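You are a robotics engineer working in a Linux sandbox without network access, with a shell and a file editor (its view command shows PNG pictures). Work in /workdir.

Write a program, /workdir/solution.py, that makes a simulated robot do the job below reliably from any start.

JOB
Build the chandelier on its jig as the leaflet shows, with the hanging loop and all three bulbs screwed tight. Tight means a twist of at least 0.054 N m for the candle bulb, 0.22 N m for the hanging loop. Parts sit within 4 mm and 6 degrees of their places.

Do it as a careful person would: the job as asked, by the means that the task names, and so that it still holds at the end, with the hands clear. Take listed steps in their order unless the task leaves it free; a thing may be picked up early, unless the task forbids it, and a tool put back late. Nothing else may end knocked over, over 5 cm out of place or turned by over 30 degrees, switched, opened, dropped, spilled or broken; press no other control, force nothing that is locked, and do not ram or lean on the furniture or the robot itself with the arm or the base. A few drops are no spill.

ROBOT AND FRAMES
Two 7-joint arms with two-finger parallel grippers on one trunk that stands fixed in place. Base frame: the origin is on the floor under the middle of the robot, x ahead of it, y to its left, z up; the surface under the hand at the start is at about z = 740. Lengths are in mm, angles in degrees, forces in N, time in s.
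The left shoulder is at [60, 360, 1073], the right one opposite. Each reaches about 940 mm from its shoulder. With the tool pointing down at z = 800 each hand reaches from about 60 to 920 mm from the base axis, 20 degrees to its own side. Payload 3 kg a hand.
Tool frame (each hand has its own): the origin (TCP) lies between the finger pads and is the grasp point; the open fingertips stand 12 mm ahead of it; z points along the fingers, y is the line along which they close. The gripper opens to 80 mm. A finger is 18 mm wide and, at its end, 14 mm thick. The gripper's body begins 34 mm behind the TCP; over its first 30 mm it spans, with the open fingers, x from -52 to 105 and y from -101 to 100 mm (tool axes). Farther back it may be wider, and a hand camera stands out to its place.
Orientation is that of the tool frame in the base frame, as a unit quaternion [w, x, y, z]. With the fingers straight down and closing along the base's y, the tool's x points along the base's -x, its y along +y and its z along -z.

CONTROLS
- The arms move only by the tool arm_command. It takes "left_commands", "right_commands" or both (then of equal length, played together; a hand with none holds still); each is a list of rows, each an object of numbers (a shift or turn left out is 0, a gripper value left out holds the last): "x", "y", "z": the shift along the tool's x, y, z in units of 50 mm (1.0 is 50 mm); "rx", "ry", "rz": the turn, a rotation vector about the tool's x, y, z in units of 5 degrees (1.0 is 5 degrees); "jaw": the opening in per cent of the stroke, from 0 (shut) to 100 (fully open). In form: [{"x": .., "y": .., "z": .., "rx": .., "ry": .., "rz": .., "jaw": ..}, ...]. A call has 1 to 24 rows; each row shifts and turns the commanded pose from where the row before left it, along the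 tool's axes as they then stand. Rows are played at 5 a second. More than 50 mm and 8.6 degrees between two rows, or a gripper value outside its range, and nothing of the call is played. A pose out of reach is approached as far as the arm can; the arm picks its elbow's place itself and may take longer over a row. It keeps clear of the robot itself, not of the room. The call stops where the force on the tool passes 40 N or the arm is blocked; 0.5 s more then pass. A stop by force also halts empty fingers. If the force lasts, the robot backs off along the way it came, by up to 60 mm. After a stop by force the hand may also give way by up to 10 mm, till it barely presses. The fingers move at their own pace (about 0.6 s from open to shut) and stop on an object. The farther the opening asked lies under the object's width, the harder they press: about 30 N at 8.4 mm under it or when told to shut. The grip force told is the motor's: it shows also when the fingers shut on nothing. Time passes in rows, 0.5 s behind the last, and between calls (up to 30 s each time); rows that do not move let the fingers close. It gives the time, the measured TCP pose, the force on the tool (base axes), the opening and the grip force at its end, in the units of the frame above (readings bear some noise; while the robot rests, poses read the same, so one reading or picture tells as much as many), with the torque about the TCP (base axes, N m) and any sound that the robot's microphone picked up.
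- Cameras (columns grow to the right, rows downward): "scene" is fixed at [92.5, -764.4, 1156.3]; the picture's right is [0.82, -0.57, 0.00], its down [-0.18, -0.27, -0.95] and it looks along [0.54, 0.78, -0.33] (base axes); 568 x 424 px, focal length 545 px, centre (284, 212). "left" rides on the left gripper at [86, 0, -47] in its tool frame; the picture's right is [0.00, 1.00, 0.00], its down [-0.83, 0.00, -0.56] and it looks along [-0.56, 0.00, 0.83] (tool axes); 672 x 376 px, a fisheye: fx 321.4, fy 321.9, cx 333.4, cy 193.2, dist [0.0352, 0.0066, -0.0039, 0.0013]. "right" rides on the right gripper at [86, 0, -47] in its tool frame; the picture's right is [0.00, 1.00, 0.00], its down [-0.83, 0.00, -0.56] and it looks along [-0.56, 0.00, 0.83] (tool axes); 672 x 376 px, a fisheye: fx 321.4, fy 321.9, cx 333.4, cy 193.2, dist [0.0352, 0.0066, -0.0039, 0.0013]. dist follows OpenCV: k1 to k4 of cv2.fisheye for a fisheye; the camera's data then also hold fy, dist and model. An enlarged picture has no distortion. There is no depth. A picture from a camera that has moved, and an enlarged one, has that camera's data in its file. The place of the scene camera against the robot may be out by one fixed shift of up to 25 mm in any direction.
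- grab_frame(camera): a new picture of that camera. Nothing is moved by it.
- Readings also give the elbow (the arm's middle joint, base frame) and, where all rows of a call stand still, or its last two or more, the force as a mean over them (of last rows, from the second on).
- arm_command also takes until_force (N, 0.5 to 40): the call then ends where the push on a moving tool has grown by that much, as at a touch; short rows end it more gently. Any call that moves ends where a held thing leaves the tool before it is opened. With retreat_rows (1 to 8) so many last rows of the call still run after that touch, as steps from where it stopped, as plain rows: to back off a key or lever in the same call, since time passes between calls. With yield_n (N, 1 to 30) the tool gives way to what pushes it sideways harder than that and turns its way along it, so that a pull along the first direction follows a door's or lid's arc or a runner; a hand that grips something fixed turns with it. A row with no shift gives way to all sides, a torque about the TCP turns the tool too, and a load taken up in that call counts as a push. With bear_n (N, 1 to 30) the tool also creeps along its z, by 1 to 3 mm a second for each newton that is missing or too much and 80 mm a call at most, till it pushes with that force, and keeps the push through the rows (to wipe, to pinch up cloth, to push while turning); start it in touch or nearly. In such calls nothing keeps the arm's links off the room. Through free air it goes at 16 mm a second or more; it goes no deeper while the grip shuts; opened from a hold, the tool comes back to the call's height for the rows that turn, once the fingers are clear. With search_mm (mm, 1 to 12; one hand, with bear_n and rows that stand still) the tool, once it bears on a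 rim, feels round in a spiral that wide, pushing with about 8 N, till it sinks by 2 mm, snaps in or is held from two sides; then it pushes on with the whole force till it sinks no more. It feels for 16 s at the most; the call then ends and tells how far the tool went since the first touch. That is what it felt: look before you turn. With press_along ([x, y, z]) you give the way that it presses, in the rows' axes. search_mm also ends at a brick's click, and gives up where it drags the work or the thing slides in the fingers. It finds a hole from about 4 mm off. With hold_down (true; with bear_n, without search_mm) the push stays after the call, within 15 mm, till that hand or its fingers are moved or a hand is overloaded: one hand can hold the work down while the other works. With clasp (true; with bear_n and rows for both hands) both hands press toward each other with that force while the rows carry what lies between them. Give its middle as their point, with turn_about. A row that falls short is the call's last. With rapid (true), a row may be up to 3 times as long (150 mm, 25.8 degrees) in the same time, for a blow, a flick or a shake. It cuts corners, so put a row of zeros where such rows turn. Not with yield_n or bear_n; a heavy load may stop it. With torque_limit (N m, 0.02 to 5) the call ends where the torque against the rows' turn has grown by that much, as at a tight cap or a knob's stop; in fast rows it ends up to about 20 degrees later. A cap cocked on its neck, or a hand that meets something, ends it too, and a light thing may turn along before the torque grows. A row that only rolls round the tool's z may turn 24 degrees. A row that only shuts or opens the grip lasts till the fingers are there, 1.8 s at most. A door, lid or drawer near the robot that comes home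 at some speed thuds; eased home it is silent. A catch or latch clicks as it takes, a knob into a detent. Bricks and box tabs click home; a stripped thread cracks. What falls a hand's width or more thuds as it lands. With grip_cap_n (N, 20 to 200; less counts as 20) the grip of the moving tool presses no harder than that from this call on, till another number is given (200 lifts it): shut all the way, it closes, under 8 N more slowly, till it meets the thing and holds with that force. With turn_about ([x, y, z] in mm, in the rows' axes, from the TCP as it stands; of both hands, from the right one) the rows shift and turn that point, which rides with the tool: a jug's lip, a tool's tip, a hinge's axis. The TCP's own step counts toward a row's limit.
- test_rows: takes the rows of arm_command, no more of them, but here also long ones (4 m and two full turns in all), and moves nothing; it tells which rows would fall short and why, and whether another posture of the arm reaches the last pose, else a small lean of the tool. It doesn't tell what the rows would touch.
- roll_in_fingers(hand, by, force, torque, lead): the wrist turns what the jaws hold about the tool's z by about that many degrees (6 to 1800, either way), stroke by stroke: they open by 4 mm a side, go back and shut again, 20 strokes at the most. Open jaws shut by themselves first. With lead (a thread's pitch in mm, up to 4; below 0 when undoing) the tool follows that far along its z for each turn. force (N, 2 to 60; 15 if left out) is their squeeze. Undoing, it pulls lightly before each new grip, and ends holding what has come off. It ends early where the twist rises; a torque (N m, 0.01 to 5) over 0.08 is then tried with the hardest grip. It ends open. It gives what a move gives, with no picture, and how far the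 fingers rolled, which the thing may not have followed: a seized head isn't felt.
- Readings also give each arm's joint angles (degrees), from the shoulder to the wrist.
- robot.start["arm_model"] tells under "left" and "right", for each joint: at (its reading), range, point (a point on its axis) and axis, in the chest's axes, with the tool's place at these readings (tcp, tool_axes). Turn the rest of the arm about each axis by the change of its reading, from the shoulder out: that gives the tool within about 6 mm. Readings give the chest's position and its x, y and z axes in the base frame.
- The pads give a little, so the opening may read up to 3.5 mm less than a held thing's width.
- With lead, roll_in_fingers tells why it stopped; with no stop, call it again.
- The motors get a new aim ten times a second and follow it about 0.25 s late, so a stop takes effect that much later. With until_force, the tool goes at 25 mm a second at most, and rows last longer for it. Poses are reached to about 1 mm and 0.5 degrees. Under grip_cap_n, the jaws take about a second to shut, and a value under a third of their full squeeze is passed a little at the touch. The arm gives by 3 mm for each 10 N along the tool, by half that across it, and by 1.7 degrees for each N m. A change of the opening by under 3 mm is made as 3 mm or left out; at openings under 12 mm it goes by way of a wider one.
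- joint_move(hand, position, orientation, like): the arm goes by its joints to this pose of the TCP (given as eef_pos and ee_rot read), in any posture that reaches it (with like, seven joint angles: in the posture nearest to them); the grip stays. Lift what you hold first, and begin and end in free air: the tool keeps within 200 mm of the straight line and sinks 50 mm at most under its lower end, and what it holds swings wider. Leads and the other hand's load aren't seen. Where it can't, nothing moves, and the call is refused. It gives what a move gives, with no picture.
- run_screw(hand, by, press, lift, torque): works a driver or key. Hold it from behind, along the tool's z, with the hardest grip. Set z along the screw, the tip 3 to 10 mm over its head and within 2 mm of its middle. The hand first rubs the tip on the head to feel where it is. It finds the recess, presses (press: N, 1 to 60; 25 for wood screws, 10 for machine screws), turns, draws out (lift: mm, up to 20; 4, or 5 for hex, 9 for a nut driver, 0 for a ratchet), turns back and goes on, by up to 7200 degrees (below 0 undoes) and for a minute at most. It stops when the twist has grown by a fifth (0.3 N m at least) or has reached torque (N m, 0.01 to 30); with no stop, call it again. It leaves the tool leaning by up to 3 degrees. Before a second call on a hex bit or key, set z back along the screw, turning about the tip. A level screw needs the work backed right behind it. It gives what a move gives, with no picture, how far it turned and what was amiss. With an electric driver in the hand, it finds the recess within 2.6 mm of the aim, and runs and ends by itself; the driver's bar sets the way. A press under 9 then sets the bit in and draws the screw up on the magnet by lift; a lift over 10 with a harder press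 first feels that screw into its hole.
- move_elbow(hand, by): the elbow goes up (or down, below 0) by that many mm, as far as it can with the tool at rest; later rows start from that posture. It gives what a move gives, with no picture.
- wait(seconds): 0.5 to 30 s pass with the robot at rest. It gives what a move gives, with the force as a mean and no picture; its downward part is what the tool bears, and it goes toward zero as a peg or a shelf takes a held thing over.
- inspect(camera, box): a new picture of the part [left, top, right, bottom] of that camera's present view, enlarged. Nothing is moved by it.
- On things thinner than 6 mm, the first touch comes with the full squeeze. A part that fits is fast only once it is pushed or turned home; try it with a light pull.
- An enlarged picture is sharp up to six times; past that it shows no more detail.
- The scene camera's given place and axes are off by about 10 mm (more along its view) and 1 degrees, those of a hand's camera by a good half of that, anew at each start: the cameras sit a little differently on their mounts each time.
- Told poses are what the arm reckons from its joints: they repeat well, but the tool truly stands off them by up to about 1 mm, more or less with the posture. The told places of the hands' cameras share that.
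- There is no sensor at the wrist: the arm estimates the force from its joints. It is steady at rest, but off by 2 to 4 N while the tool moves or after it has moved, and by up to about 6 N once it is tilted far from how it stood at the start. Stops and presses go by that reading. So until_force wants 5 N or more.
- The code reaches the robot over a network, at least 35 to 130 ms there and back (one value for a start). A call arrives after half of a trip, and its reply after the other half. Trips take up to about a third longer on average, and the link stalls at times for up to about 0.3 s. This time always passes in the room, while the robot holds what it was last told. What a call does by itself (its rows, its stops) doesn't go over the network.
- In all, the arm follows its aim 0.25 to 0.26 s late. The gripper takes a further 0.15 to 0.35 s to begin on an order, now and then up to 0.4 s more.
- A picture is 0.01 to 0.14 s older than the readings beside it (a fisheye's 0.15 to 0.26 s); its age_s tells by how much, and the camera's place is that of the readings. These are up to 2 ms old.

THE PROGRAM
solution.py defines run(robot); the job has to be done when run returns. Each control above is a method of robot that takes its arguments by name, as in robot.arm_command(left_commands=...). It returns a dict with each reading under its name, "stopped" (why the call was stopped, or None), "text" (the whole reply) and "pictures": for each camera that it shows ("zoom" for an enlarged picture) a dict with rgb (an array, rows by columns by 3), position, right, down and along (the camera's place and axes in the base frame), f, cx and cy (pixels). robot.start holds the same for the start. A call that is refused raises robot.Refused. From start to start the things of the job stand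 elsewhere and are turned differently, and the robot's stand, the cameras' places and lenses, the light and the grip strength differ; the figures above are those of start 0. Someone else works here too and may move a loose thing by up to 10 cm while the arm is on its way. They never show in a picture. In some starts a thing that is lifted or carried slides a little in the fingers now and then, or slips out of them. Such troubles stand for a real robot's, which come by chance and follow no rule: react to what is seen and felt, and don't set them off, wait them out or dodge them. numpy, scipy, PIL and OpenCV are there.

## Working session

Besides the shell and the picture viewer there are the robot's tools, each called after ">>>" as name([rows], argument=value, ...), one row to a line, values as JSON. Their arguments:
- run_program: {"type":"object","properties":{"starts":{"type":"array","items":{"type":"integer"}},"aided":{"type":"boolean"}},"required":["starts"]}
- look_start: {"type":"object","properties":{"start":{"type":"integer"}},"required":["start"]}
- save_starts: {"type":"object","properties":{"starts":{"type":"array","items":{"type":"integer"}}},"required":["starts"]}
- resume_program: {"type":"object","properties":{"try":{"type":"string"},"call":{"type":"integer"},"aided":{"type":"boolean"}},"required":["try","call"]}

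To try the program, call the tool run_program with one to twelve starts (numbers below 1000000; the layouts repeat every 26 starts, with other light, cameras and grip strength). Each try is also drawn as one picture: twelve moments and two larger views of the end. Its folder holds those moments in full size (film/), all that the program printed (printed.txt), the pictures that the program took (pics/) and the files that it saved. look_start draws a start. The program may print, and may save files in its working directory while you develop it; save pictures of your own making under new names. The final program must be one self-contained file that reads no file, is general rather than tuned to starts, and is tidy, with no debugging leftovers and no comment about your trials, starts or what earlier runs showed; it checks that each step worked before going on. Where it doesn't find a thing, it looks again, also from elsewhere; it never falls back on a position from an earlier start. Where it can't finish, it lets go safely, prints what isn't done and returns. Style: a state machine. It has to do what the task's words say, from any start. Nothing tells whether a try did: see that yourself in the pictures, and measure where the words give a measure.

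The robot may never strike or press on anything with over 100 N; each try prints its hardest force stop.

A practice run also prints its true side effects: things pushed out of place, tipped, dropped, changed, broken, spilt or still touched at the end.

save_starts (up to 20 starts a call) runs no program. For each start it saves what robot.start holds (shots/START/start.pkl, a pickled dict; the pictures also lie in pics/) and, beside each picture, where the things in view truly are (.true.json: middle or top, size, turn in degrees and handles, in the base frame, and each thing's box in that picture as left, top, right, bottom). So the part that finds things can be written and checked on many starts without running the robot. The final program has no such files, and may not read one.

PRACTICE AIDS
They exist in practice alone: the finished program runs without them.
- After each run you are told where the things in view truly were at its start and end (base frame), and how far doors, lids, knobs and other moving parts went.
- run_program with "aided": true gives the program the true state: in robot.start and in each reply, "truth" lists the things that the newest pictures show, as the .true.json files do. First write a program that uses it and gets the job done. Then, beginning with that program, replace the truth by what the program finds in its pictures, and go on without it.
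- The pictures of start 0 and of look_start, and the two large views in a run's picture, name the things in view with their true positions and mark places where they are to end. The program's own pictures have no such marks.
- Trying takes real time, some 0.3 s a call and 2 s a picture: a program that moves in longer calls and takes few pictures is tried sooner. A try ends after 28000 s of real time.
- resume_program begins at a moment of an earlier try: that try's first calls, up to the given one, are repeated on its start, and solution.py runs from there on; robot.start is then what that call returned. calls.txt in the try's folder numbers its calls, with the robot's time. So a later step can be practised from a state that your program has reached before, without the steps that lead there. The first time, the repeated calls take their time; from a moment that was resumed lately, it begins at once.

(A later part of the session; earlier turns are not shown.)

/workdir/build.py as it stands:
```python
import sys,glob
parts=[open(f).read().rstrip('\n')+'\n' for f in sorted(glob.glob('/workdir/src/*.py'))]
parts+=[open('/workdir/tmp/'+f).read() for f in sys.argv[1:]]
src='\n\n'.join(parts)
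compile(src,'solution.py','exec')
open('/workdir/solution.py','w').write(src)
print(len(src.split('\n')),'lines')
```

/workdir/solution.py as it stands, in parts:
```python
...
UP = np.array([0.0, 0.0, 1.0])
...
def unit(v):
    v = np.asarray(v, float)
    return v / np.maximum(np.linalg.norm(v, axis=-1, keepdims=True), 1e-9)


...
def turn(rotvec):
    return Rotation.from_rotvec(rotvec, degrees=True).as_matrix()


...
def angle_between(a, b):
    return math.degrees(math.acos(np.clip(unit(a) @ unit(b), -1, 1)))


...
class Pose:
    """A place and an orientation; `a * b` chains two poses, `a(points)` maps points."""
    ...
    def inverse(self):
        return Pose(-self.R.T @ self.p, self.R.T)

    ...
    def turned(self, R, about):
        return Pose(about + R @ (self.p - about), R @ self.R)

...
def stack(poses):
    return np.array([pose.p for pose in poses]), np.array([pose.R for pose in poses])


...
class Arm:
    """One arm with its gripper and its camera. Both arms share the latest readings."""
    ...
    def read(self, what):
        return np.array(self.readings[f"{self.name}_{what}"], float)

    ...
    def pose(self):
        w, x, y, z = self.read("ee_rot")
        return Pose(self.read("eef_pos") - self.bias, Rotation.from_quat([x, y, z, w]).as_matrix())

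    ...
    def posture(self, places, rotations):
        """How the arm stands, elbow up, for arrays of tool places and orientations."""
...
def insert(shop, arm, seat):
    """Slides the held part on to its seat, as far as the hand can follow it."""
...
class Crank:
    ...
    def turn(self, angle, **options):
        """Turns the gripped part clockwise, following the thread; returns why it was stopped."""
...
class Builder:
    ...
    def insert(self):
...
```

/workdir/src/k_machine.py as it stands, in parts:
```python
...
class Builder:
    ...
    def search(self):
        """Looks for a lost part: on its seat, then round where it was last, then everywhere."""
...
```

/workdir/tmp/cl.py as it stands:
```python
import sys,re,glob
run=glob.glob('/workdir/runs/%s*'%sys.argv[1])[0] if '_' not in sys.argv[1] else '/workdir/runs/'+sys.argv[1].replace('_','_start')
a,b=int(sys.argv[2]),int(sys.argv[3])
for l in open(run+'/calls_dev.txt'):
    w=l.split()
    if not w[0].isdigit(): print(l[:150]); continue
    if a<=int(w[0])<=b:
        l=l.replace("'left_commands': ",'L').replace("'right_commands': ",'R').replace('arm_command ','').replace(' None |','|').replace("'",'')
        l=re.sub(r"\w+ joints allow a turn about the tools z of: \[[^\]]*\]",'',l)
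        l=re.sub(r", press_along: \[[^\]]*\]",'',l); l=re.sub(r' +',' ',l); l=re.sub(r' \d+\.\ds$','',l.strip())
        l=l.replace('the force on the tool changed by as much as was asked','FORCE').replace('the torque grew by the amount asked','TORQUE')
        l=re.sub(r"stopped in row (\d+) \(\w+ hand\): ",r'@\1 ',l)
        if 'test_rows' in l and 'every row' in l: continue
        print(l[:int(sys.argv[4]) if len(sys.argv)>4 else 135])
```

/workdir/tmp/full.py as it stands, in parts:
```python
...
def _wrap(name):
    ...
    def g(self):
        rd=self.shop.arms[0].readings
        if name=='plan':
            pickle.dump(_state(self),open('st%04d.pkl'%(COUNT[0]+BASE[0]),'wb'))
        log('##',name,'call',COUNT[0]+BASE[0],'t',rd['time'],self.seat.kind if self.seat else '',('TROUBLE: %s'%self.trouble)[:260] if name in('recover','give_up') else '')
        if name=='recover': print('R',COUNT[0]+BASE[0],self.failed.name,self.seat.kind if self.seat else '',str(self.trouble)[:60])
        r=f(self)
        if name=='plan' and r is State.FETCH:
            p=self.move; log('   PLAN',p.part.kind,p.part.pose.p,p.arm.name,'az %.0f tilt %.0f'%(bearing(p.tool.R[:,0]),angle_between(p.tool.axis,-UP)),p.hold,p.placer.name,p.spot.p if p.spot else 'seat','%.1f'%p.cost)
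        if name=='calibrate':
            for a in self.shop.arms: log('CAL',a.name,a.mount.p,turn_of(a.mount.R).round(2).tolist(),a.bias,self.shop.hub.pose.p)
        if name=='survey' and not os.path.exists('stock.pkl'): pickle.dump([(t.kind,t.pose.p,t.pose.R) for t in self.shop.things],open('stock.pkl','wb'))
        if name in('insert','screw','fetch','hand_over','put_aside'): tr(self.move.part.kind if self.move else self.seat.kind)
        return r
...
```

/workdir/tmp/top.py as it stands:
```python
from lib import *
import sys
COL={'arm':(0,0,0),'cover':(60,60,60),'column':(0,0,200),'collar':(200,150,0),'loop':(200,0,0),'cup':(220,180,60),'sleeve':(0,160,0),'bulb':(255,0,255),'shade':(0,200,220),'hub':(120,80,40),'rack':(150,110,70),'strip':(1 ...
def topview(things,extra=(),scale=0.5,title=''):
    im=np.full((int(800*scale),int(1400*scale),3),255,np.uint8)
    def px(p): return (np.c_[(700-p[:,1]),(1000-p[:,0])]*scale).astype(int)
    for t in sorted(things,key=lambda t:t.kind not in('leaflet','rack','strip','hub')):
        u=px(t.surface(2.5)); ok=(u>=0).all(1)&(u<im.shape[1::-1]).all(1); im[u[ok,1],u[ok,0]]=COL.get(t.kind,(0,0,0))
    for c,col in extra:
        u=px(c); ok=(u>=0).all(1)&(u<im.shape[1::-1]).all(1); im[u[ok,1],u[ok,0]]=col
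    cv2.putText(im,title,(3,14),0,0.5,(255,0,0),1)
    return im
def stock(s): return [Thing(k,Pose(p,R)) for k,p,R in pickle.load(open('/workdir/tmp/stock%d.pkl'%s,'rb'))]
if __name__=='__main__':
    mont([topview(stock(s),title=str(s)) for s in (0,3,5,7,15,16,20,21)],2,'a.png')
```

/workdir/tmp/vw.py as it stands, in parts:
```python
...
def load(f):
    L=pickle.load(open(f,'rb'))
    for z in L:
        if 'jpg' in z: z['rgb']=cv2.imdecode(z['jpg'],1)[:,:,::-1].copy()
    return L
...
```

>>> resume_program(try="024_start4", call=188)

```text
start 4: the program ran to its end; ended at 321 s after 0 calls; force stops 0; side effects: lamp hub is still touched; picture: runs/029_start4/film.png
truly, at the start (base frame, mm): chandelier arm middle [667.0, 260.0, 803.0], turned -180.0 degrees; brass cup middle [728.0, 142.0, 747.0], turned 145.0 degrees; candle sleeve middle [724.0, 58.0, 765.0], turned 120.0 degrees; glass shade middle [811.0, -263.0, 795.0], turned -101.0 degrees; chandelier arm middle [667.0, 330.0, 803.0], turned -180.0 degrees; brass cup middle [657.0, 528.0, 747.0], turned 125.0 degrees; candle sleeve middle [559.0, 187.0, 765.0], turned -74.0 degrees; glass shade middle [732.0, -402.0, 795.0], turned 173.0 degrees; chandelier arm middle [667.0, 400.0, 803.0], turned -180.0 degrees; brass cup middle [507.0, 419.0, 747.0], turned -137.0 degrees; candle sleeve middle [607.0, 190.0, 765.0], turned -9.0 degrees; glass shade middle [444.0, -161.0, 795.0], turned 31.0 degrees; hub cover middle [531.0, -325.0, 755.0], turned -159.0 degrees; stem column middle [520.0, -153.0, 777.0], turned 177.0 degrees; brass collar middle [772.0, -151.0, 752.0], turned -82.0 degrees; candle bulb middle [409.0, 14.0, 757.0], turned -46.0 degrees
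truly, at the end (base frame, mm): chandelier arm middle [667.0, 260.0, 803.0], turned -180.0 degrees; brass cup middle [728.0, 142.0, 747.0], turned 145.0 degrees; candle sleeve middle [724.0, 58.0, 765.0], turned 120.0 degrees; glass shade middle [811.0, -263.0, 795.0], turned -101.0 degrees; chandelier arm middle [667.0, 330.0, 803.0], turned -180.0 degrees; brass cup middle [657.0, 528.0, 747.0], turned 125.0 degrees; candle sleeve middle [559.0, 187.0, 765.0], turned -74.0 degrees; glass shade middle [732.0, -402.0, 795.0], turned 173.0 degrees; chandelier arm middle [667.0, 400.0, 803.0], turned -180.0 degrees; brass cup middle [507.0, 419.0, 747.0], turned -137.0 degrees; candle sleeve middle [607.0, 190.0, 765.0], turned -9.0 degrees; glass shade middle [444.0, -161.0, 795.0], turned 31.0 degrees; hub cover middle [531.0, -325.0, 755.0], turned -159.0 degrees; stem column middle [520.0, -153.0, 777.0], turned 177.0 degrees; brass collar middle [772.0, -151.0, 752.0], turned -82.0 degrees; candle bulb middle [409.0, 14.0, 757.0], turned -46.0 degrees
```

>>> resume_program(try="024_start6", call=189)

```text
start 6: the program ran to its end; ended at 324 s after 0 calls; force stops 0; side effects: lamp hub is still touched; picture: runs/030_start6/film.png
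truly, at the start (base frame, mm): chandelier arm middle [667.0, 210.0, 803.0], turned -180.0 degrees; brass cup middle [759.0, 70.0, 747.0], turned -40.0 degrees; candle sleeve middle [508.0, 306.0, 765.0], turned -80.0 degrees; glass shade middle [700.0, -138.0, 795.0], turned 145.0 degrees; chandelier arm middle [667.0, 280.0, 803.0], turned -180.0 degrees; brass cup middle [461.0, -77.0, 747.0], turned -154.0 degrees; candle sleeve middle [480.0, 188.0, 765.0], turned -38.0 degrees; glass shade middle [496.0, -380.0, 795.0], turned 93.0 degrees; chandelier arm middle [667.0, 350.0, 803.0], turned -180.0 degrees; brass cup middle [787.0, 175.0, 747.0], turned 172.0 degrees; candle sleeve middle [441.0, 324.0, 765.0], turned 171.0 degrees; glass shade middle [774.0, -434.0, 795.0], turned 170.0 degrees; hub cover middle [537.0, -235.0, 755.0], turned 53.0 degrees; stem column middle [431.0, -243.0, 777.0], turned -174.0 degrees; brass collar middle [572.0, -378.0, 752.0], turned 40.0 degrees; candle bulb middle [471.0, 112.0, 757.0], turned 67.0 degrees
truly, at the end (base frame, mm): chandelier arm middle [667.0, 210.0, 803.0], turned -180.0 degrees; brass cup middle [759.0, 70.0, 747.0], turned -40.0 degrees; candle sleeve middle [508.0, 306.0, 765.0], turned -80.0 degrees; glass shade middle [806.0, -261.0, 795.0], turned -24.0 degrees; chandelier arm middle [667.0, 280.0, 803.0], turned -180.0 degrees; brass cup middle [461.0, -77.0, 747.0], turned -154.0 degrees; candle sleeve middle [480.0, 188.0, 765.0], turned -38.0 degrees; glass shade middle [496.0, -380.0, 795.0], turned 93.0 degrees; chandelier arm middle [667.0, 350.0, 803.0], turned -180.0 degrees; brass cup middle [787.0, 175.0, 747.0], turned 172.0 degrees; candle sleeve middle [441.0, 324.0, 765.0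], turned 171.0 degrees; glass shade middle [774.0, -434.0, 795.0], turned 170.0 degrees; hub cover middle [537.0, -235.0, 755.0], turned 53.0 degrees; stem column middle [431.0, -243.0, 777.0], turned -174.0 degrees; brass collar middle [572.0, -378.0, 752.0], turned 40.0 degrees; candle bulb middle [471.0, 112.0, 757.0], turned 67.0 degrees
```

```bash
cd /workdir; ls -d runs/02[7-9]* runs/03*
```

```text
runs/027_start2
runs/028_start3
runs/029_start4
runs/030_start6
```

```bash
cd /workdir; cat > tmp/fk.py <<'E'
import pickle,sys,numpy as np
sys.path.insert(0,'/workdir')
import subprocess
subprocess.run(['python3','build.py'],cwd='/workdir',capture_output=True)
exec(open('/workdir/solution.py').read())
np.set_printoptions(suppress=True,precision=1,linewidth=200)
AM=pickle.load(open('/workdir/shots/0/start.pkl','rb'))['arm_model']
def fk(name,q,am=AM,chest=(0,0,1073)):
    m=am[name]; T=Pose(chest); pts=[];axs=[]
    for a,p,ax,qq in zip(m['at'],m['point'],m['axis'],q):
        pts.append(T(p)); axs.append(T.R@np.array(ax))
        T=T*Pose().turned(turn(np.array(ax)*(qq-a)),np.array(p))
    return np.array(pts),np.array(axs),T*Pose(m['tcp'],np.array(m['tool_axes']).T)
E
cat > tmp/t1.py <<'E'
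exec(open('/workdir/tmp/fk.py').read())
import glob
for run,st,name in (('027',2,'left'),('028',3,'left'),('029',4,'right'),('030',6,'right')):
    rd=pickle.load(open(glob.glob('/workdir/runs/%s*/rd.pkl'%run)[0],'rb'))
    hub=[p for k,p,R in pickle.load(open('/workdir/runs/024_start%d/stock.pkl'%st,'rb')) if k=='hub'][0]
    q=rd[name+'_joint angles']; pts,axs,T=fk(name,q,chest=rd['chest position'])
    side=1 if name=='left' else -1
    rd['arm_model']=AM; rd['pictures']={name:None}
    arm=Arm(None,name,rd); po=arm.posture(*stack([arm.pose]))
    z=unit(axs[4]*np.sign(axs[4]@(pts[4]-pts[3]))); y=axs[5]*np.sign(axs[5]@po.hinge[0]*side); x=np.cross(y,z); x*=np.sign(x[2])
    top=hub+UP*213
    print(name,'q',np.array(q),'tcp err',T.p-arm.pose.p,'tilt %.0f'%angle_between(arm.pose.axis,-UP))
    print('   wrist',pts[4],'model',po.wrist[0],'elbow',pts[3],po.elbow[0],'hinge off %.0f'%angle_between(y,side*po.hinge[0]))
    print('   stem top in link5 (up, inner, along)',np.array([x,y,z])@(top-pts[4]),'tool frame',arm.pose.inverse()(top))
E
python3 tmp/t1.py
```

```text
left q [  8.5  58.   30.9  83.7 -20.4  44.2   9.1] tcp err [-0.1  0.1  0.1] tilt 12
   wrist [599.5  43.  975.2] model [584.1  17.2 981.3] elbow [ 356.1  272.8 1180.5] [ 311.7  195.4 1201.1] hinge off 20
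   stem top in link5 (up, inner, along) [-8.2 89.3 50.9] tool frame [  72.   -79.1 -164.8]
left q [ 14.   67.3  17.   54.4 -18.   58.8  45. ] tcp err [0.4 0.1 0.4] tilt 2
   wrist [ 703.    95.1 1001.1] model [ 698.2   85.7 1000.8] elbow [ 367.   258.5 1122.1] [ 356.4  232.6 1126.8] hinge off 7
   stem top in link5 (up, inner, along) [-50.1  58.7   9.3] tool frame [ 116.1   33.5 -159.6]
right q [ 24.8  58.6  10.1  70.4  -7.5  40.8 -15.5] tcp err [-0.4  1.5  0.8] tilt 11
   wrist [627.8 -17.  995.3] model [623.5 -10.1 995.3] elbow [ 336.8 -216.  1168.4] [ 324.6 -195.6 1170. ] hinge off 6
   stem top in link5 (up, inner, along) [-21.9  63.5  45.6] tool frame [  54.6   82.2 -158.7]
right q [   5.3   65.5   31.3   66.   -34.1   56.6 -140.2] tcp err [ 0.2 -0.2  0.4] tilt 1
   wrist [678.1 -94.4 989.3] model [666.1 -75.3 989. ] elbow [ 371.6 -288.3 1140. ] [ 345.4 -226.1 1158.4] hinge off 15
   stem top in link5 (up, inner, along) [-26.5 115.9  26.3] tool frame [-136.1  -37.1 -170.7]
```

```bash
cd /workdir; cat tmp/sub.py; cat tmp/p1.py; grep -n "\.over(\|\.cells(\|swept(" src/*.py
```

```text
def sub(f,a,b,n=1):
    f=f if f.startswith('/') else '/workdir/src/'+f
    s=open(f).read(); assert s.count(a)>=1,(f,a); open(f,'w').write(s.replace(a,b) if n==0 else s.replace(a,b,n))
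from top import *
import sys
class Fake: start=pickle.load(open('../shots/0/start.pkl','rb'))
def describe(t): return 'az %.0f tilt %.0f'%(bearing(t.R[:,0]),angle_between(t.axis,-UP))
def sim(s,verbose=False):
    shop=Workshop(Fake); shop.things=stock(s); shop.hub=shop.of_kind('hub')[0]; shop.lay_out(); P=Planner(shop); t0=time.time(); out=[]; worst=0
    for seat in shop.seats:
        while not seat.done:
            t=time.time()
            try: p=P.next_plan(seat)
            except CannotFinish as e:
                print(s,'FAIL',e,[(x.pose.p,bearing(x.pose.axis)) for x in shop.loose() if x.kind==seat.kind],seat.goal.p,' '.join(out),flush=True); return shop
            worst=max(worst,time.time()-t)
            if verbose: print('  ',p.part.kind,p.part.pose.p,p.arm.name,describe(p.tool),'->',p.placer.name,p.spot.p if p.spot else describe(P.scene([p.part],seat).seating(p.placer,p.grip).tool),'cost %.1f'%p.cost,'%.1fs'%(time.time()-t))
            tl=round(angle_between(p.tool.axis,-UP))
            if p.spot: p.part.pose=p.spot; out.append('(%s%s%d:%d)'%(p.part.kind,p.arm.name[0].upper(),tl,p.cost))
            else: p.part.pose=seat.goal.shifted(-UP*seat.thread); seat.part=p.part; seat.done=True; out.append('%s%s%s:%d'%(p.part.kind[:3],p.arm.name[0].upper(),tl or '',p.cost))
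    print(s,'OK %.0fs worst %.0f'%(time.time()-t0,worst),' '.join(out),flush=True); return shop
if __name__=='__main__':
    for s in sys.argv[1:]: sim(int(s),len(sys.argv)==2)
src/e_room.py:29:            np.maximum.at(self.height, self.cells(cloud), cloud[:, 2])
src/e_room.py:41:        return self.widened[margin][self.cells(points)]
src/e_room.py:43:    def swept(self, arm, poses, surface):
src/e_room.py:59:            points = self.swept(arm, [poses[i] for i in able], surface)
src/e_room.py:60:            free = sum((self.over(points, margin) < points[..., 2]).all(1)
src/e_room.py:71:        points = self.swept(arm, poses, surface)
src/e_room.py:72:        ground = np.maximum(self.over(points, margin), self.table + margin)
src/f_workshop.py:108:        return Relief(TABLE, low).over(places, 2.5) < TABLE
src/h_planning.py:218:            covered = whole.over(part.surface(6), 9).max() > TABLE
```

```bash
cd /workdir; for i in 1 2 3 4 5 6 7; do echo "== $i"; grep -h "TROUBLE" runs/024_start$i/dev.txt | sed 's/## //; s/TROUBLE: //; s/; the commanded.*//' | cut -c1-150; done
```

```text
== 1
recover call 178 t 321.0 arm the left arm did not get through: stopped in row 20 (left hand): the arm was blocked (forearm on something outside)
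recover call 182 t 327.4 arm the left arm did not get through: stopped in row 3 (left hand): the arm was blocked (forearm on something outside)
recover call 186 t 333.4 arm the left arm did not get through: stopped in row 4 (left hand): the arm was blocked (forearm on something outside)
recover call 190 t 339.4 arm the left arm did not get through: stopped in row 4 (left hand): the arm was blocked (forearm on something outside)
recover call 347 t 610.0 collar the fingers met something on the way to the collar
recover call 356 t 621.3 collar the fingers met something on the way to the collar
recover call 852 t 1469.7 bulb there is no room for the hand at the bulb
recover call 872 t 1500.7 bulb the left arm did not get through: stopped in row 11 (left hand): the arm was blocked
give_up call 963 t 1677.3 bulb no hand can bring a bulb to its place
== 2
recover call 162 t 289.1 arm the fingers met something on the way to the bulb
recover call 171 t 305.4 arm the fingers met something on the way to the bulb
recover call 180 t 320.9 arm the fingers met something on the way to the bulb
recover call 189 t 336.5 arm the fingers met something on the way to the bulb
recover call 226 t 437.6 arm the arm is not where it should be
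recover call 339 t 668.8 arm the arm does not go on
recover call 355 t 699.2 arm the arm is not where it should be
recover call 415 t 822.6 arm the arm is not where it should be
give_up call 621 t 1122.2 arm not found: bulb
== 3
recover call 193 t 349.8 arm the fingers met something on the way to the bulb
recover call 202 t 363.6 arm the fingers met something on the way to the bulb
recover call 212 t 380.0 arm the fingers met something on the way to the bulb
recover call 221 t 392.3 arm the fingers met something on the way to the bulb
recover call 234 t 412.4 arm no way for the left arm
recover call 235 t 414.5 arm no way for the left arm
recover call 236 t 415.9 arm no way for the left arm
recover call 810 t 1257.3 sleeve no way for the left arm
recover call 966 t 1489.2 bulb the bulb is not down on its seat
recover call 1010 t 1547.5 bulb the bulb is not down on its seat
give_up call 1220 t 1849.2 bulb no hand can bring a bulb to its place
== 4
recover call 188 t 321.3 arm the fingers met something on the way to the sleeve
recover call 434 t 680.0 loop the right hand did not get the loop
recover call 489 t 748.2 loop the right arm did not get through: out of reach
recover call 960 t 1519.3 bulb there is no room to turn the bulb
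recover call 991 t 1570.8 bulb the bulb is not down on its seat
recover call 1022 t 1616.4 bulb the bulb is not down on its seat
recover call 1205 t 1937.3 shade the right arm did not get through: out of reach
== 5
recover call 424 t 636.0 loop the right arm did not get through: out of reach
recover call 693 t 1069.8 sleeve the sleeve is not down on its seat
recover call 702 t 1089.1 sleeve the right arm did not get through: out of reach
recover call 734 t 1178.4 sleeve the sleeve does not go on
recover call 750 t 1242.4 sleeve the sleeve does not go on
recover call 766 t 1306.0 sleeve the sleeve does not go on
recover call 803 t 1402.5 sleeve the sleeve does not go on
recover call 818 t 1448.6 sleeve the sleeve does not go on
recover call 834 t 1511.2 sleeve the sleeve does not go on
recover call 856 t 1540.5 sleeve no way for the left arm
recover call 857 t 1542.0 sleeve no way for the left arm
recover call 873 t 1607.4 sleeve the sleeve does not go on
give_up call 911 t 1709.6 sleeve the sleeve does not go on
== 6
recover call 189 t 324.1 arm the fingers met something on the way to the loop
recover call 198 t 335.4 arm the fingers met something on the way to the loop
recover call 207 t 346.6 arm the fingers met something on the way to the loop
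recover call 216 t 357.9 arm the fingers met something on the way to the loop
give_up call 386 t 596.8 loop no hand can bring a loop to its place
== 7
recover call 372 t 599.3 loop the fingers met something on the way to the loop
recover call 632 t 1038.8 cup the cup is not where it should be
recover call 696 t 1131.2 cup no way for the right arm
recover call 697 t 1133.0 cup no way for the right arm
recover call 698 t 1134.4 cup no way for the right arm
recover call 719 t 1158.5 cup no way for the right arm
recover call 720 t 1160.3 cup no way for the right arm
recover call 721 t 1161.7 cup no way for the right arm
recover call 837 t 1349.4 sleeve the sleeve is not down on its seat
recover call 865 t 1385.1 sleeve the sleeve is not down on its seat
recover call 893 t 1422.5 sleeve the sleeve is not down on its seat
recover call 1187 t 1929.3 bulb the left arm did not get through: out of reach
recover call 1200 t 1948.7 bulb the left arm did not get through: out of reach
recover call 1213 t 1968.5 bulb the left arm did not get through: out of reach
```

```bash
cd /workdir; python3 tmp/cl.py 024_4 425 436 190; python3 tmp/cl.py 024_4 484 490 260;  python3 tmp/cl.py 024_4 1203 1206 260; echo; python3 tmp/cl.py 024_5 420 425 260; python3 tmp/cl.py 024_5 682 703 150; echo; python3 tmp/cl.py 024_7 1180 1188 200; python3 tmp/cl.py 024_7 692 697 300
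```

```text
425 inspect {camera: left, box: [249, 280, 414, 376]}
427 672.6 {R19} p [437.8 -56.7 929.7] F [-0.9 -0.4 -0.2] M [0.06, -0.12, -0.03] w 50.9 0.0| hardest press of base, trunk or arm so far: 44 N stops so far: 1
428 673.8 {R3} p [437. -56. 909.2] F [-0.9 -0.4 0.5] M [-0.04, -0.15, 0.0] w 50.9 0.1| hardest press of base, trunk or arm so far: 44 N stops so far: 1
429 675.2 {R4} p [444.3 -22.1 890.5] F [-1. -0.9 3. ] M [-0.28, 0.04, 0.04] w 50.9 0.2| hardest press of base, trunk or arm so far: 44 N stops so far: 1
430 inspect {camera: right, box: [273, 160, 385, 276]}
431 676.5 {R2} p [445.3 -11.2 886.3] F [-2.3 1.7 12.8] M [-1.41, 0.28, -0.18] w 50.9 0.0| hardest press of base, trunk or arm so far: 44 N stops so far: 1
432 677.2 {R1} p [447.5 -2.2 883.8] F [-3. 2.6 23.1] M [-2.43, 0.52, -0.37] w 50.9 0.1| hardest press of base, trunk or arm so far: 44 N stops so far: 1
433 678.9 {R9, until_force: 8} p [449.5 14.7 878.3] F [-0.6 0.7 1.9] M [-0.08, 0.01, -0.06] w 50.9 0.1 @6 FORCE; the commanded pose now lies on the rows line, as far along as the tool got | 
434 680.0 {R3} p [445.1 -22.8 888.6] F [-1.3 0.1 0.1] M [0.03, -0.09, -0.19] w 50.9 0.1| hardest press of base, trunk or arm so far: 44 N stops so far: 1
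435 681.1 wait {seconds: 0.5} p [445.3 -22.9 888.4] F [-1.2 -0.3 -0.1] M [0.1, -0.07, -0.18] w 50.9 0.1| hardest press of base, trunk or arm so far: 44 N stops so far: 1
484 743.5 {R6, torque_limit: 0.25} p [612.1 19.5 986.7] F [-1.6 1.7 -1.7] M [0.09, 0.25, -0.03] w 32.7 43.0| hardest press of base, trunk or arm so far: 44 N stops so far: 1
485 744.5 {R2, torque_limit: 0.25} p [608.2 17.8 986.9] F [-0.5 1.9 -4.2] M [0.01, 0.27, -0.03] w 32.7 42.7| hardest press of base, trunk or arm so far: 44 N stops so far: 1
486 745.8 {R1} p [608.9 17.5 988.4] F [-0.1 -0.4 -0.5] M [-0.02, 0.05, -0.09] w 45.6 0.0| hardest press of base, trunk or arm so far: 44 N stops so far: 1
487 746.5 {R14} p [608.8 17.6 988.3] F [-0.1 -0.5 -0.4] M [0.0, 0.05, -0.1] w 45.6 0.0| right hand out of reach, approached as far as the arm can: row 1 (row 1: joint 1 at its end (1 is at the shoulder); short by 31.0 mm and 2.0 degrees) hardest press of base,
488 747.3 {R1} p [608.8 17.6 988.3] F [-0.1 -0.4 -0.4] M [-0.02, 0.04, -0.09] w 45.6 0.1| hardest press of base, trunk or arm so far: 44 N stops so far: 1
489 748.2 {R5} p [ 608.7 16.3 1001.8] F [ 1.8 0.2 -1. ] M [-0.15, 0.26, -0.04] w 45.6 0.1| right hand out of reach, approached as far as the arm can: row 2 (row 2: joint 1 at its end (1 is at the shoulder); short by 6.0 mm and 0.0 degrees) hardest press of bas
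490 749.3 wait {seconds: 0.5} p [ 608.6 16.2 1001.9] F [ 1.5 0. -1.1] M [-0.13, 0.22, -0.03] w 45.6 0.1| hardest press of base, trunk or arm so far: 44 N stops so far: 1
1203 1932.5 {L1} p [ 300.1 522.3 1078.3] F [-0.8 -2.6 -2. ] M [0.48, -0.14, -0.02] w 71.8 0.0| hardest press of base, trunk or arm so far: 44 N stops so far: 1
1205 1937.3 {R21} p [ 294.3 -416.6 1077.2] F [ 2. -0.3 -1.5] M [-0.05, 0.26, 0.08] w 48.3 0.2| hardest press of base, trunk or arm so far: 44 N stops so far: 1
1206 1938.3 wait {seconds: 0.5} p [ 294.3 -416.6 1077.2] F [ 1.9 -0.4 -1.5] M [-0.04, 0.26, 0.09] w 48.3 0.1| hardest press of base, trunk or arm so far: 44 N stops so far: 1

420 632.6 {R2, torque_limit: 0.25} p [657.9 -23.4 986.2] F [-1.2 0.8 -2.3] M [0.05, 0.04, 0.09] w 32.8 33.0|
421 633.6 {R1} p [657.9 -23.5 986.3] F [ 0.2 -1. -2.4] M [0.0, 0.09, 0.05] w 45.8 0.0|
422 634.3 {R14} p [657.8 -23.4 986.2] F [ 0.2 -1. -2.3] M [-0.01, 0.07, 0.08] w 45.8 0.1| right hand out of reach, approached as far as the arm can: row 1 (row 1: joint 1 at its end (1 is at the shoulder); short by 24.0 mm and 1.0 degrees)
423 635.1 {R1} p [657.8 -23.4 986.3] F [ 0.1 -1. -2.4] M [0.0, 0.09, 0.09] w 45.8 0.0|
424 636.0 {R5} p [658.6 -25.8 996.8] F [-1.3 -0.2 -2.4] M [0.02, -0.06, 0.14] w 45.8 0.1| right hand out of reach, approached as far as the arm can: row 2 (row 2: joint 1 at its end (1 is at the shoulder); short by 10.0 mm and 0.0 degrees)
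425 637.1 wait {seconds: 0.5} p [658.6 -25.9 996.7] F [-1.2 -0.2 -2.3] M [-0.01, -0.02, 0.14] w 45.8 0.0|
682 inspect {camera: left, box: [292, 143, 368, 242]}
683 1056.6 {L1} p [784.7 -2.7 934.2] F [-2.6 2.2 -2.1] M [-0.07, -0.17, -0.11] w 23.9 33.4|
684 1057.3 {L1} p [784.5 -2. 926.6] F [-3.1 2. -1.9] M [-0.21, -0.21, 0.15] w 23.9 33.3|
685 1058.1 {L1} p [784. -1.7 919.5] F [-1.1 1.2 -1.8] M [-0.06, -0.07, 0.01] w 23.9 33.2|
686 1059.1 {L1} p [784.1 -3.6 914.9] F [-1.5 2.2 -1.7] M [-0.13, -0.18, 0.12] w 23.9 33.4|
687 1064.5 {L24, until_force: 5} p [784.8 -3.4 863. ] F [-0.6 3.8 -0.6] M [-0.17, -0.09, -0.06] w 23.9 33.2 @24 FORCE; the commanded pose now lies on 
688 1065.8 {L4, until_force: 5} p [784.8 -3.7 862.7] F [-1.4 2.6 -0.5] M [-0.02, -0.16, -0.11] w 23.9 33.1 @4 FORCE; the commanded pose now lies on th
689 1067.1 {L4, until_force: 5} p [784.9 -3.8 862.6] F [-1.9 2.8 -0.5] M [-0.06, -0.17, -0.1] w 23.9 33.1 @4 FORCE; the commanded pose now lies on the
690 1068.3 {L1} p [784.9 -3.8 862.6] F [-1.8 2.5 -1.9] M [-0.07, -0.17, -0.1] w 42.8 0.0|
691 1069.8 {L5} p [785. -4. 902.3] F [-3.5 1.8 -4.1] M [-0.11, -0.29, 0.03] w 42.8 0.0|
692 inspect {camera: left, box: [277, 172, 379, 314]}
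693 inspect {camera: left, box: [267, 175, 387, 376]}
694 1072.3 wait {seconds: 0.5} p [ 300. -471.7 1078.4] F [-0.9 -2.5 -0.8] M [0.27, -0.03, 0.21] w 78.1 0.1|
695 1074.4 {R1} p [ 300. -471.7 1078.4] F [-0.9 -2.6 -0.8] M [0.28, -0.01, 0.22] w 43.3 0.0|
697 1079.8 {L24} p [ 369.1 401. 1056.6] F [-2.2 2.3 -1.3] M [-0.21, -0.17, -0.16] w 42.8 0.0|
698 1081.6 {L6} p [ 299.9 468. 1078.5] F [-2.5 1.7 -1.3] M [-0.14, -0.3, 0.11] w 42.8 0.0|
699 1082.5 {L2} p [ 300. 468. 1078.5] F [-2.5 1.7 -1.3] M [-0.14, -0.28, 0.1] w 42.8 0.0|
701 1088.0 {R24} p [734.5 -52.4 972.9] F [-3.6 -2.1 -1.5] M [0.18, -0.36, 0.23] w 43.3 0.0|
702 1089.1 {R6} p [762. -26.5 966.8] F [-1.6 0.7 -3.4] M [-0.05, -0.22, 0.19] w 43.3 0.0| right hand out of reach, approached as far as the arm can: r
703 1090.1 wait {seconds: 0.5} p [761.9 -26.3 966.8] F [-1.6 1.2 -3.5] M [-0.09, -0.2, 0.16] w 43.3 0.0|

1181 1920.2 {R19} p [ 360.1 -250. 919.1] F [ 0. -0.4 0.2] M [-0.05, 0.45, -0.32] w 9.4 41.0| hardest press of base, trunk or arm so far: 44 N stops so far: 1
1182 1921.8 {R5} p [ 360.2 -249.6 849. ] F [ 0.4 -0.8 0.2] M [-0.02, 0.5, -0.32] w 9.4 40.9| hardest press of base, trunk or arm so far: 44 N stops so far: 1
1183 inspect {camera: right, box: [253, 299, 392, 376]}
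1185 1927.5 {L23} p [ 358.8 -131.3 928.9] F [-0.8 0.1 -1.4] M [-0.03, -0.03, -0.08] w 50.6 0.0| hardest press of base, trunk or arm so far: 44 N stops so far: 1
1186 1928.5 {L2} p [ 359. -130.6 920.1] F [-2.5 0.4 -1.7] M [-0.1, -0.21, -0.05] w 50.6 0.1| hardest press of base, trunk or arm so far: 44 N stops so far: 1
1187 1929.3 {L4} p [ 358.9 -130.9 920.3] F [-1.4 1.1 -0.9] M [0.01, -0.22, -0.07] w 50.6 0.0| left hand out of reach, approached as far as the arm can: row 1 (row 1: joint 1 at its end (1 is at the sh
1188 1930.4 wait {seconds: 0.5} p [ 360.1 -249.5 849.1] F [ 0.4 -0.8 -0.4] M [0.06, 0.47, -0.21] w 9.4 41.1| hardest press of base, trunk or arm so far: 44 N stops so far: 1
692 1126.8 {R1} p [ 644. -379.3 774.5] F [ 0.1 -0.9 1.2] M [-0.08, 0.55, 0.1] w 77.7 0.0| hardest press of base, trunk or arm so far: 44 N stops so far: 1
693 1128.3 {R4, until_force: 8} p [ 643.8 -381.2 757.5] F [0. 0. 1.1] M [-0.05, 0.52, 0.05] w 77.7 0.0| hardest press of base, trunk or arm so far: 44 N stops so far: 1
694 1130.0 {R1} p [ 644. -381.1 756.9] F [0.6 0.3 0.6] M [-0.04, 0.56, -0.08] w 58.6 40.2| hardest press of base, trunk or arm so far: 44 N stops so far: 1
695 1131.2 {R3} p [ 644.2 -381.5 791.7] F [-0.6 0.1 -2.1] M [0.02, 0.34, -0.16] w 58.6 40.5| hardest press of base, trunk or arm so far: 44 N stops so far: 1
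696 inspect {camera: right, box: [195, 220, 448, 376]}
697 1133.0 wait {seconds: 0.5} p [ 644.3 -381.5 791.7] F [-0.5 0.1 -1.8] M [0.0, 0.35, -0.17] w 58.6 41.0| hardest press of base, trunk or arm so far: 44 N stops so far: 1
```

```bash
cd /workdir; f(){ grep -n -B$3 "recover call $2 " runs/024_start$1/dev.txt | cut -c1-170 | sed 's/  */ /g'; echo; }; f 5 693 21; f 7 837 16 | head -8; f 4 991 9; f 3 966 9
```

```text
278- PLAN sleeve [458.8 242. 740.1] left az 160 tilt 10 Hold(height=42, width=25) left seat 6.6
279-## fetch call 665 t 1034.2 sleeve 
280- fit sleeve [670] at [460.2 241.8 740.6] d [ 1.4 -0.2 0.5] r [-0. 0. -0.] score 0.81
281- fit sleeve [676] at [460.1 240.5 776. ] d [-0.2 -0.9 -0. ] r [-0.6 0.3 0.1] score 0.79
282- fit sleeve [676] at [460.1 240.5 776. ] d [-0.2 -1. -0. ] r [-0.7 0.3 0.1] score 0.79
283- truth [([460.0, 241.0, 801.0], 174.0, 1), ([835.0, 78.0, 765.0], -85.0, 0), ([847.0, 396.0, 765.0], 93.0, 0)]
284-## insert call 676 t 1047.8 sleeve 
285- fit sleeve [681] at [772.9 -6.2 893.2] d [ 0.5 -1.4 0.3] r [-0.1 -0.1 -0. ] score 0.78
286- fit sleeve [681] at [772.9 -6.2 893.2] d [ 0.5 -1.4 0.3] r [-0.1 -0.1 -0. ] score 0.78
287- fit arm [682] at [781.6 -3.5 760.9] d [-2.6 -2.1 0.3] r [ 0.1 -0.1 0. ] score 0.57
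288- fit sleeve [692] at [783.6 -4.4 822.3] d [ 1.2 -0.9 3.4] r [ 0.2 -0.1 -0. ] score 0.84
289- fit sleeve [693] at [783.4 -4.4 822.2] d [ 1. -0.9 3.3] r [ 0.3 -0.1 -0. ] score 0.83
290- fit sleeve [693] at [783.6 -4.3 822.6] d [ 1.2 -0.9 -2.4] r [ 0.2 0. -0. ] score 0.83
291- fit sleeve [693] at [783.7 -4.4 827.8] d [ 1.2 -0.9 -3.1] r [ 0.1 0.4 -0. ] score 0.52
292- fit sleeve [693] at [783.7 -4.4 837.9] d [ 1.3 -0.9 0.9] r [ 0.2 -0. -0. ] score 0.37
293- fit sleeve [693] at [783.8 -4.4 843.2] d [ 1.4 -1. 0.3] r [ 0.2 0. -0. ] score 0.34
294- fit sleeve [693] at [784. -4.5 849.1] d [ 1.5 -1. 0.2] r [ 0.2 -0.1 -0. ] score 0.28
295- fit sleeve [693] at [784.1 -4.5 854.3] d [ 1.7 -1. -0.6] r [ 0. -0. -0.] score 0.23
296- fit sleeve [693] at [784. -4.5 859.8] d [ 1.6 -1.1 -1.1] r [-0. 0. 0.] score 0.20
297- fit sleeve [693] at [781. -3.6 868.5] d [-1.5 -0.2 1.6] r [-0.2 -0.3 0. ] score 0.22
298- fit sleeve [693] at [784.1 -4.6 873.1] d [ 1.6 -1.1 0.2] r [ 0. -0.3 -0. ] score 0.28
299:## recover call 693 t 1069.8 sleeve TROUBLE: the sleeve is not down on its seat

394- truth [([634.0, -102.0, 847.0], 42.0, 0), ([634.0, -14.0, 801.0], -162.0, 0), ([380.0, 47.0, 765.0], 23.0, 0)]
395-## insert call 820 t 1311.8 sleeve 
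396- fit sleeve [824] at [456.5 19.3 892. ] d [ 0.2 0. -0.2] r [-0.1 -0. 0. ] score 0.79
397- fit sleeve [824] at [456.5 19.4 891.9] d [ 0.2 0.1 -0.3] r [-0.2 0. 0. ] score 0.78
398- fit arm [825] at [450.8 8. 761.6] d [-0.1 1.2 0.1] r [ 0.1 0.3 -0. ] score 0.67
399- fit sleeve [836] at [447.8 7. 823. ] d [-2.5 -1.8 3.4] r [0.7 0.4 0. ] score 0.78
400- fit sleeve [837] at [447.8 6.9 822.9] d [-2.5 -1.8 3.3] r [0.7 0.4 0. ] score 0.78
401- fit sleeve [837] at [447.7 6.8 823.2] d [-2.6 -2. -2.4] r [0.8 0.3 0. ] score 0.79
391-## screw call 958 t 1515.4 bulb 
392-## recover call 960 t 1519.3 bulb TROUBLE: there is no room to turn the bulb
393-## plan call 961 t 1520.3 bulb 
394-## screw call 961 t 1520.3 bulb 
395- fit bulb [966] at [548.4 159.1 864. ] d [-0.4 1.5 -1.4] r [0.3 1.1 0. ] score 0.36
396- fit bulb [990] at [545.1 157.7 867.5] d [-3.7 0.1 6.1] r [ 1.1 -0.2 -0. ] score 0.83
397- fit bulb [991] at [545.3 157.8 867.7] d [-3.5 0.3 6.2] r [ 1.1 -0.4 -0. ] score 0.82
398- fit bulb [991] at [545.2 157.9 867.9] d [-3.6 0.3 0.4] r [ 0.9 -0.4 -0. ] score 0.84
399- fit bulb [991] at [544.5 158.7 870.4] d [-4.3 1.2 -3. ] r [-0.2 -0.4 0. ] score 0.53
400:## recover call 991 t 1570.8 bulb TROUBLE: the bulb is not down on its seat

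366- fit bulb [913] at [771.4 39.8 892.7] d [-0.4 0.4 -0.1] r [-0.1 0.5 0. ] score 0.77
367- fit bulb [913] at [771.4 39.8 892.7] d [-0.5 0.4 -0.1] r [-0.1 0.5 0. ] score 0.78
368- fit arm [914] at [781.4 48.8 761.5] d [-0.6 -0.2 0.1] r [ 0. 0. -0.] score 0.58
369- truth [([789.0, 48.0, 897.0], -116.0, 2)]
370-## screw call 920 t 1431.7 bulb 
371- fit bulb [965] at [785.2 51.7 867.8] d [2.7 3.3 6.3] r [-0. -0.4 -0. ] score 0.84
372- fit bulb [966] at [785. 51.6 867.8] d [2.4 3.2 6.3] r [-0.2 -0. 0. ] score 0.86
373- fit bulb [966] at [785.1 51.6 868. ] d [2.5 3.2 0.5] r [-0.2 0.1 0. ] score 0.87
374- fit bulb [966] at [785.1 50.6 871.8] d [ 2.6 2.2 -1.8] r [-0.2 0.4 0. ] score 0.26
375:## recover call 966 t 1489.2 bulb TROUBLE: the bulb is not down on its seat
```

```bash
cd /workdir; cat > tmp/t2.py <<'E'
import re,sys,ast
for run in sys.argv[1:]:
    L=open('/workdir/runs/%s/dev.txt'%run).read().split('\n')
    print('==',run)
    st=None; out=[]
    for i,l in enumerate(L):
        if l.startswith('## '): st=l.split(); fits=[]
        if l.startswith('   fit') and st: fits.append(l)
        nxt=L[i+1] if i+1<len(L) else ''
        if st and st[1] in('insert','screw') and nxt.startswith('## ') and fits:
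            kind=st[6]
            if st[1]=='insert' and kind in('bulb','loop'): continue
            m=[re.search(r'fit (\w+) \[(\d+)\] at \[(.*?)\] d \[(.*?)\].*score (.*)',f) for f in fits]
            host=[x for x in m if x[1]!=kind]; own=[x for x in m if x[1]==kind]
            if not own: continue
            o=own[2] if st[1]=='insert' and kind!='arm' and len(own)>2 else own[-1] if len(own)<3 else own[-1]
            tz=[t[0][2] for t in ast.literal_eval(l.split('truth')[1].strip()) if abs(t[0][0]-float(o[3].split()[0]))+abs(t[0][1]-float(o[3].split()[1]))<15] if 'truth' in l else '-'
            out.append('%s z%s d%s h%s T%s'%(kind[:3],o[3].split()[2],o[4].split()[2],host[0][3].split()[2] if host else '',tz))
    print('; '.join(out))
E
python3 tmp/t2.py 023_start0 024_start1 024_start3 024_start4 024_start5 024_start7
```

```text
== 023_start0
arm z762.4 d-0.7 h739.9 T[]; arm z762.2 d-0.9 h739.8 T[]; arm z762.5 d-0.2 h739.6 T[]; cov z812.3 d1.1 h739.7 T[827.0]; col z841.7 d0.4 h739.7 T[880.0]; col z918. d1.6 h739.9 T[929.0]; loo z938.9 d-1.4 h T[]; cup z817.4 d0.3 h762.1 T[824.0]; cup z820.1 d3. h762.2 T[824.0]; cup z816. d-1.5 h762.4 T[823.0]; sle z820. d0.8 h762.2 T[845.0]; sle z820.1 d0.9 h762.2 T[847.0]; sle z820.5 d1. h762.6 T[846.0]; bul z873.8 d-2.5 h T-; bul z875.5 d-0.7 h T-; bul z875. d-1.3 h T-; bul z874. d-2.3 h T-; bul z873.9 d-2.4 h T-
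== 024_start1
arm z761.6 d-1.5 h740.1 T[]; arm z761.2 d-1.8 h740.1 T[]; arm z760.8 d-2.6 h739.7 T[]; cov z812.5 d0.7 h739.7 T[827.0]; col z842.3 d0.5 h739.8 T[880.0]; col z917.4 d0.6 h739.8 T[929.0]; loo z939.9 d-0.9 h T[]; cup z816.8 d0.1 h761.7 T[824.0]; cup z817. d0.6 h761.4 T[824.0]; cup z817.3 d1.4 h760.9 T[825.0]; sle z821. d1.3 h761.7 T[846.0]; sle z821.7 d2.1 h761.6 T[847.0]; sle z822. d2.9 h761.1 T[847.0]; bul z861.9 d0.2 h T[892.0]; bul z861.1 d-0.5 h T[]
== 024_start3
arm z761.2 d-1.9 h739.7 T[]; arm z761.1 d-1.3 h739.5 T[]; arm z761.5 d-1.2 h739.3 T[]; cov z811.8 d0.4 h739.4 T[827.0]; col z842. d0.6 h739.4 T[880.0]; col z917.2 d0.7 h739.5 T[929.0]; loo z940.2 d-0.3 h T[]; cup z818.5 d2.2 h761.2 T[825.0]; cup z817.5 d1.3 h761.3 T[825.0]; cup z817.2 d0.7 h761.5 T[824.0]; sle z822.2 d2.7 h761.4 T[847.0]; sle z821.1 d1.6 h761.5 T[847.0]; sle z821.3 d1.5 h761.8 T[847.0]; bul z871.8 d-1.8 h T-; bul z873. d-0.5 h T-; bul z861.5 d-0.1 h T[893.0]; bul z863.5 d2. h T[]
== 024_start4
arm z761.7 d-1.3 h740.1 T[]; arm z761.3 d-2.4 h739.7 T[]; arm z761.4 d-1.1 h739.8 T[]; cov z813. d1.2 h739.9 T[827.0]; col z842.2 d0.3 h739.9 T[880.0]; col z917.2 d0.3 h740. T[929.0]; loo z938.6 d-2.4 h T[]; cup z815. d-1.3 h761.4 T[824.0]; cup z816. d-0.4 h761.4 T[824.0]; cup z815. d-1.4 h761.4 T[824.0]; sle z818.3 d-0.9 h761.2 T[846.0]; sle z820.3 d0.9 h761.4 T[847.0]; sle z822.4 d2.7 h761.7 T[847.0]; bul z862.7 d1.4 h T[892.0]; bul z870.4 d-3. h T-; bul z871.5 d-1.9 h T-; bul z862.9 d1.5 h T[]; bul z862.2 d0.5 h T[]; sha z820. d1.8 h815.2 T[875.0]; sha z821.2 d2.1 h816.1 T[877.0]; sha z819.7 d1.6 h815.1 T[875.0]
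== 024_start5
arm z760.7 d-2.3 h739.6 T[]; arm z760.9 d-1.7 h739.4 T[]; arm z761.2 d-1.4 h739.4 T[]; cov z813.2 d1.7 h739.5 T[827.0]; col z842.5 d1. h739.6 T[880.0]; col z917.2 d0.6 h739.6 T[929.0]; loo z940.9 d0.2 h T[]; cup z815.7 d0.1 h760.7 T[824.0]; cup z817.6 d1.7 h760.9 T[824.0]; cup z818.5 d2.3 h761.2 T[825.0]; sle z822.3 d3.4 h760.9 T-; sle z895.3 d-0.2 h761.1 T-; sle z913.7 d0.5 h761.2 T-; sle z891.7 d-0.4 h761.3 T-; sle z893.6 d0.2 h761.4 T-; sle z894. d-0.3 h761.4 T-; sle z890.9 d-0.1 h761.4 T-; sle z893.8 d-0.4 h761.5 T-; sle z893.2 d0.4 h761.6 T-
== 024_start7
arm z760.7 d-2.8 h739.8 T[]; arm z761.4 d-0.9 h740. T[]; arm z760.7 d-2.1 h739.9 T[]; cov z812.1 d0.3 h739.9 T[827.0]; col z841.6 d-0.3 h739.9 T[880.0]; col z917.3 d0.3 h739.9 T[929.0]; loo z939.9 d-1. h T[]; cup z817.8 d2. h760.8 T[824.0]; cup z817.3 d0.8 h761.5 T[825.0]; cup z817.7 d2. h760.7 T[824.0]; sle z821.1 d2.2 h761. T[847.0]; sle z823. d3.4 h761.6 T-; sle z822.7 d2.9 h761.8 T-; sle z823.2 d3.1 h762.1 T-; sle z822.6 d2.4 h762.2 T[848.0]; sle z820.4 d1.5 h760.9 T[847.0]; bul z861.7 d0.7 h T[892.0]; bul z861.6 d-0.8 h T[]; bul z859.9 d-1. h T[]; sha z821.2 d0.5 h817.7 T[876.0]; sha z821.8 d1.2 h817.5 T[877.0]; sha z821.1 d0.4 h817.7 T[876.0]
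```

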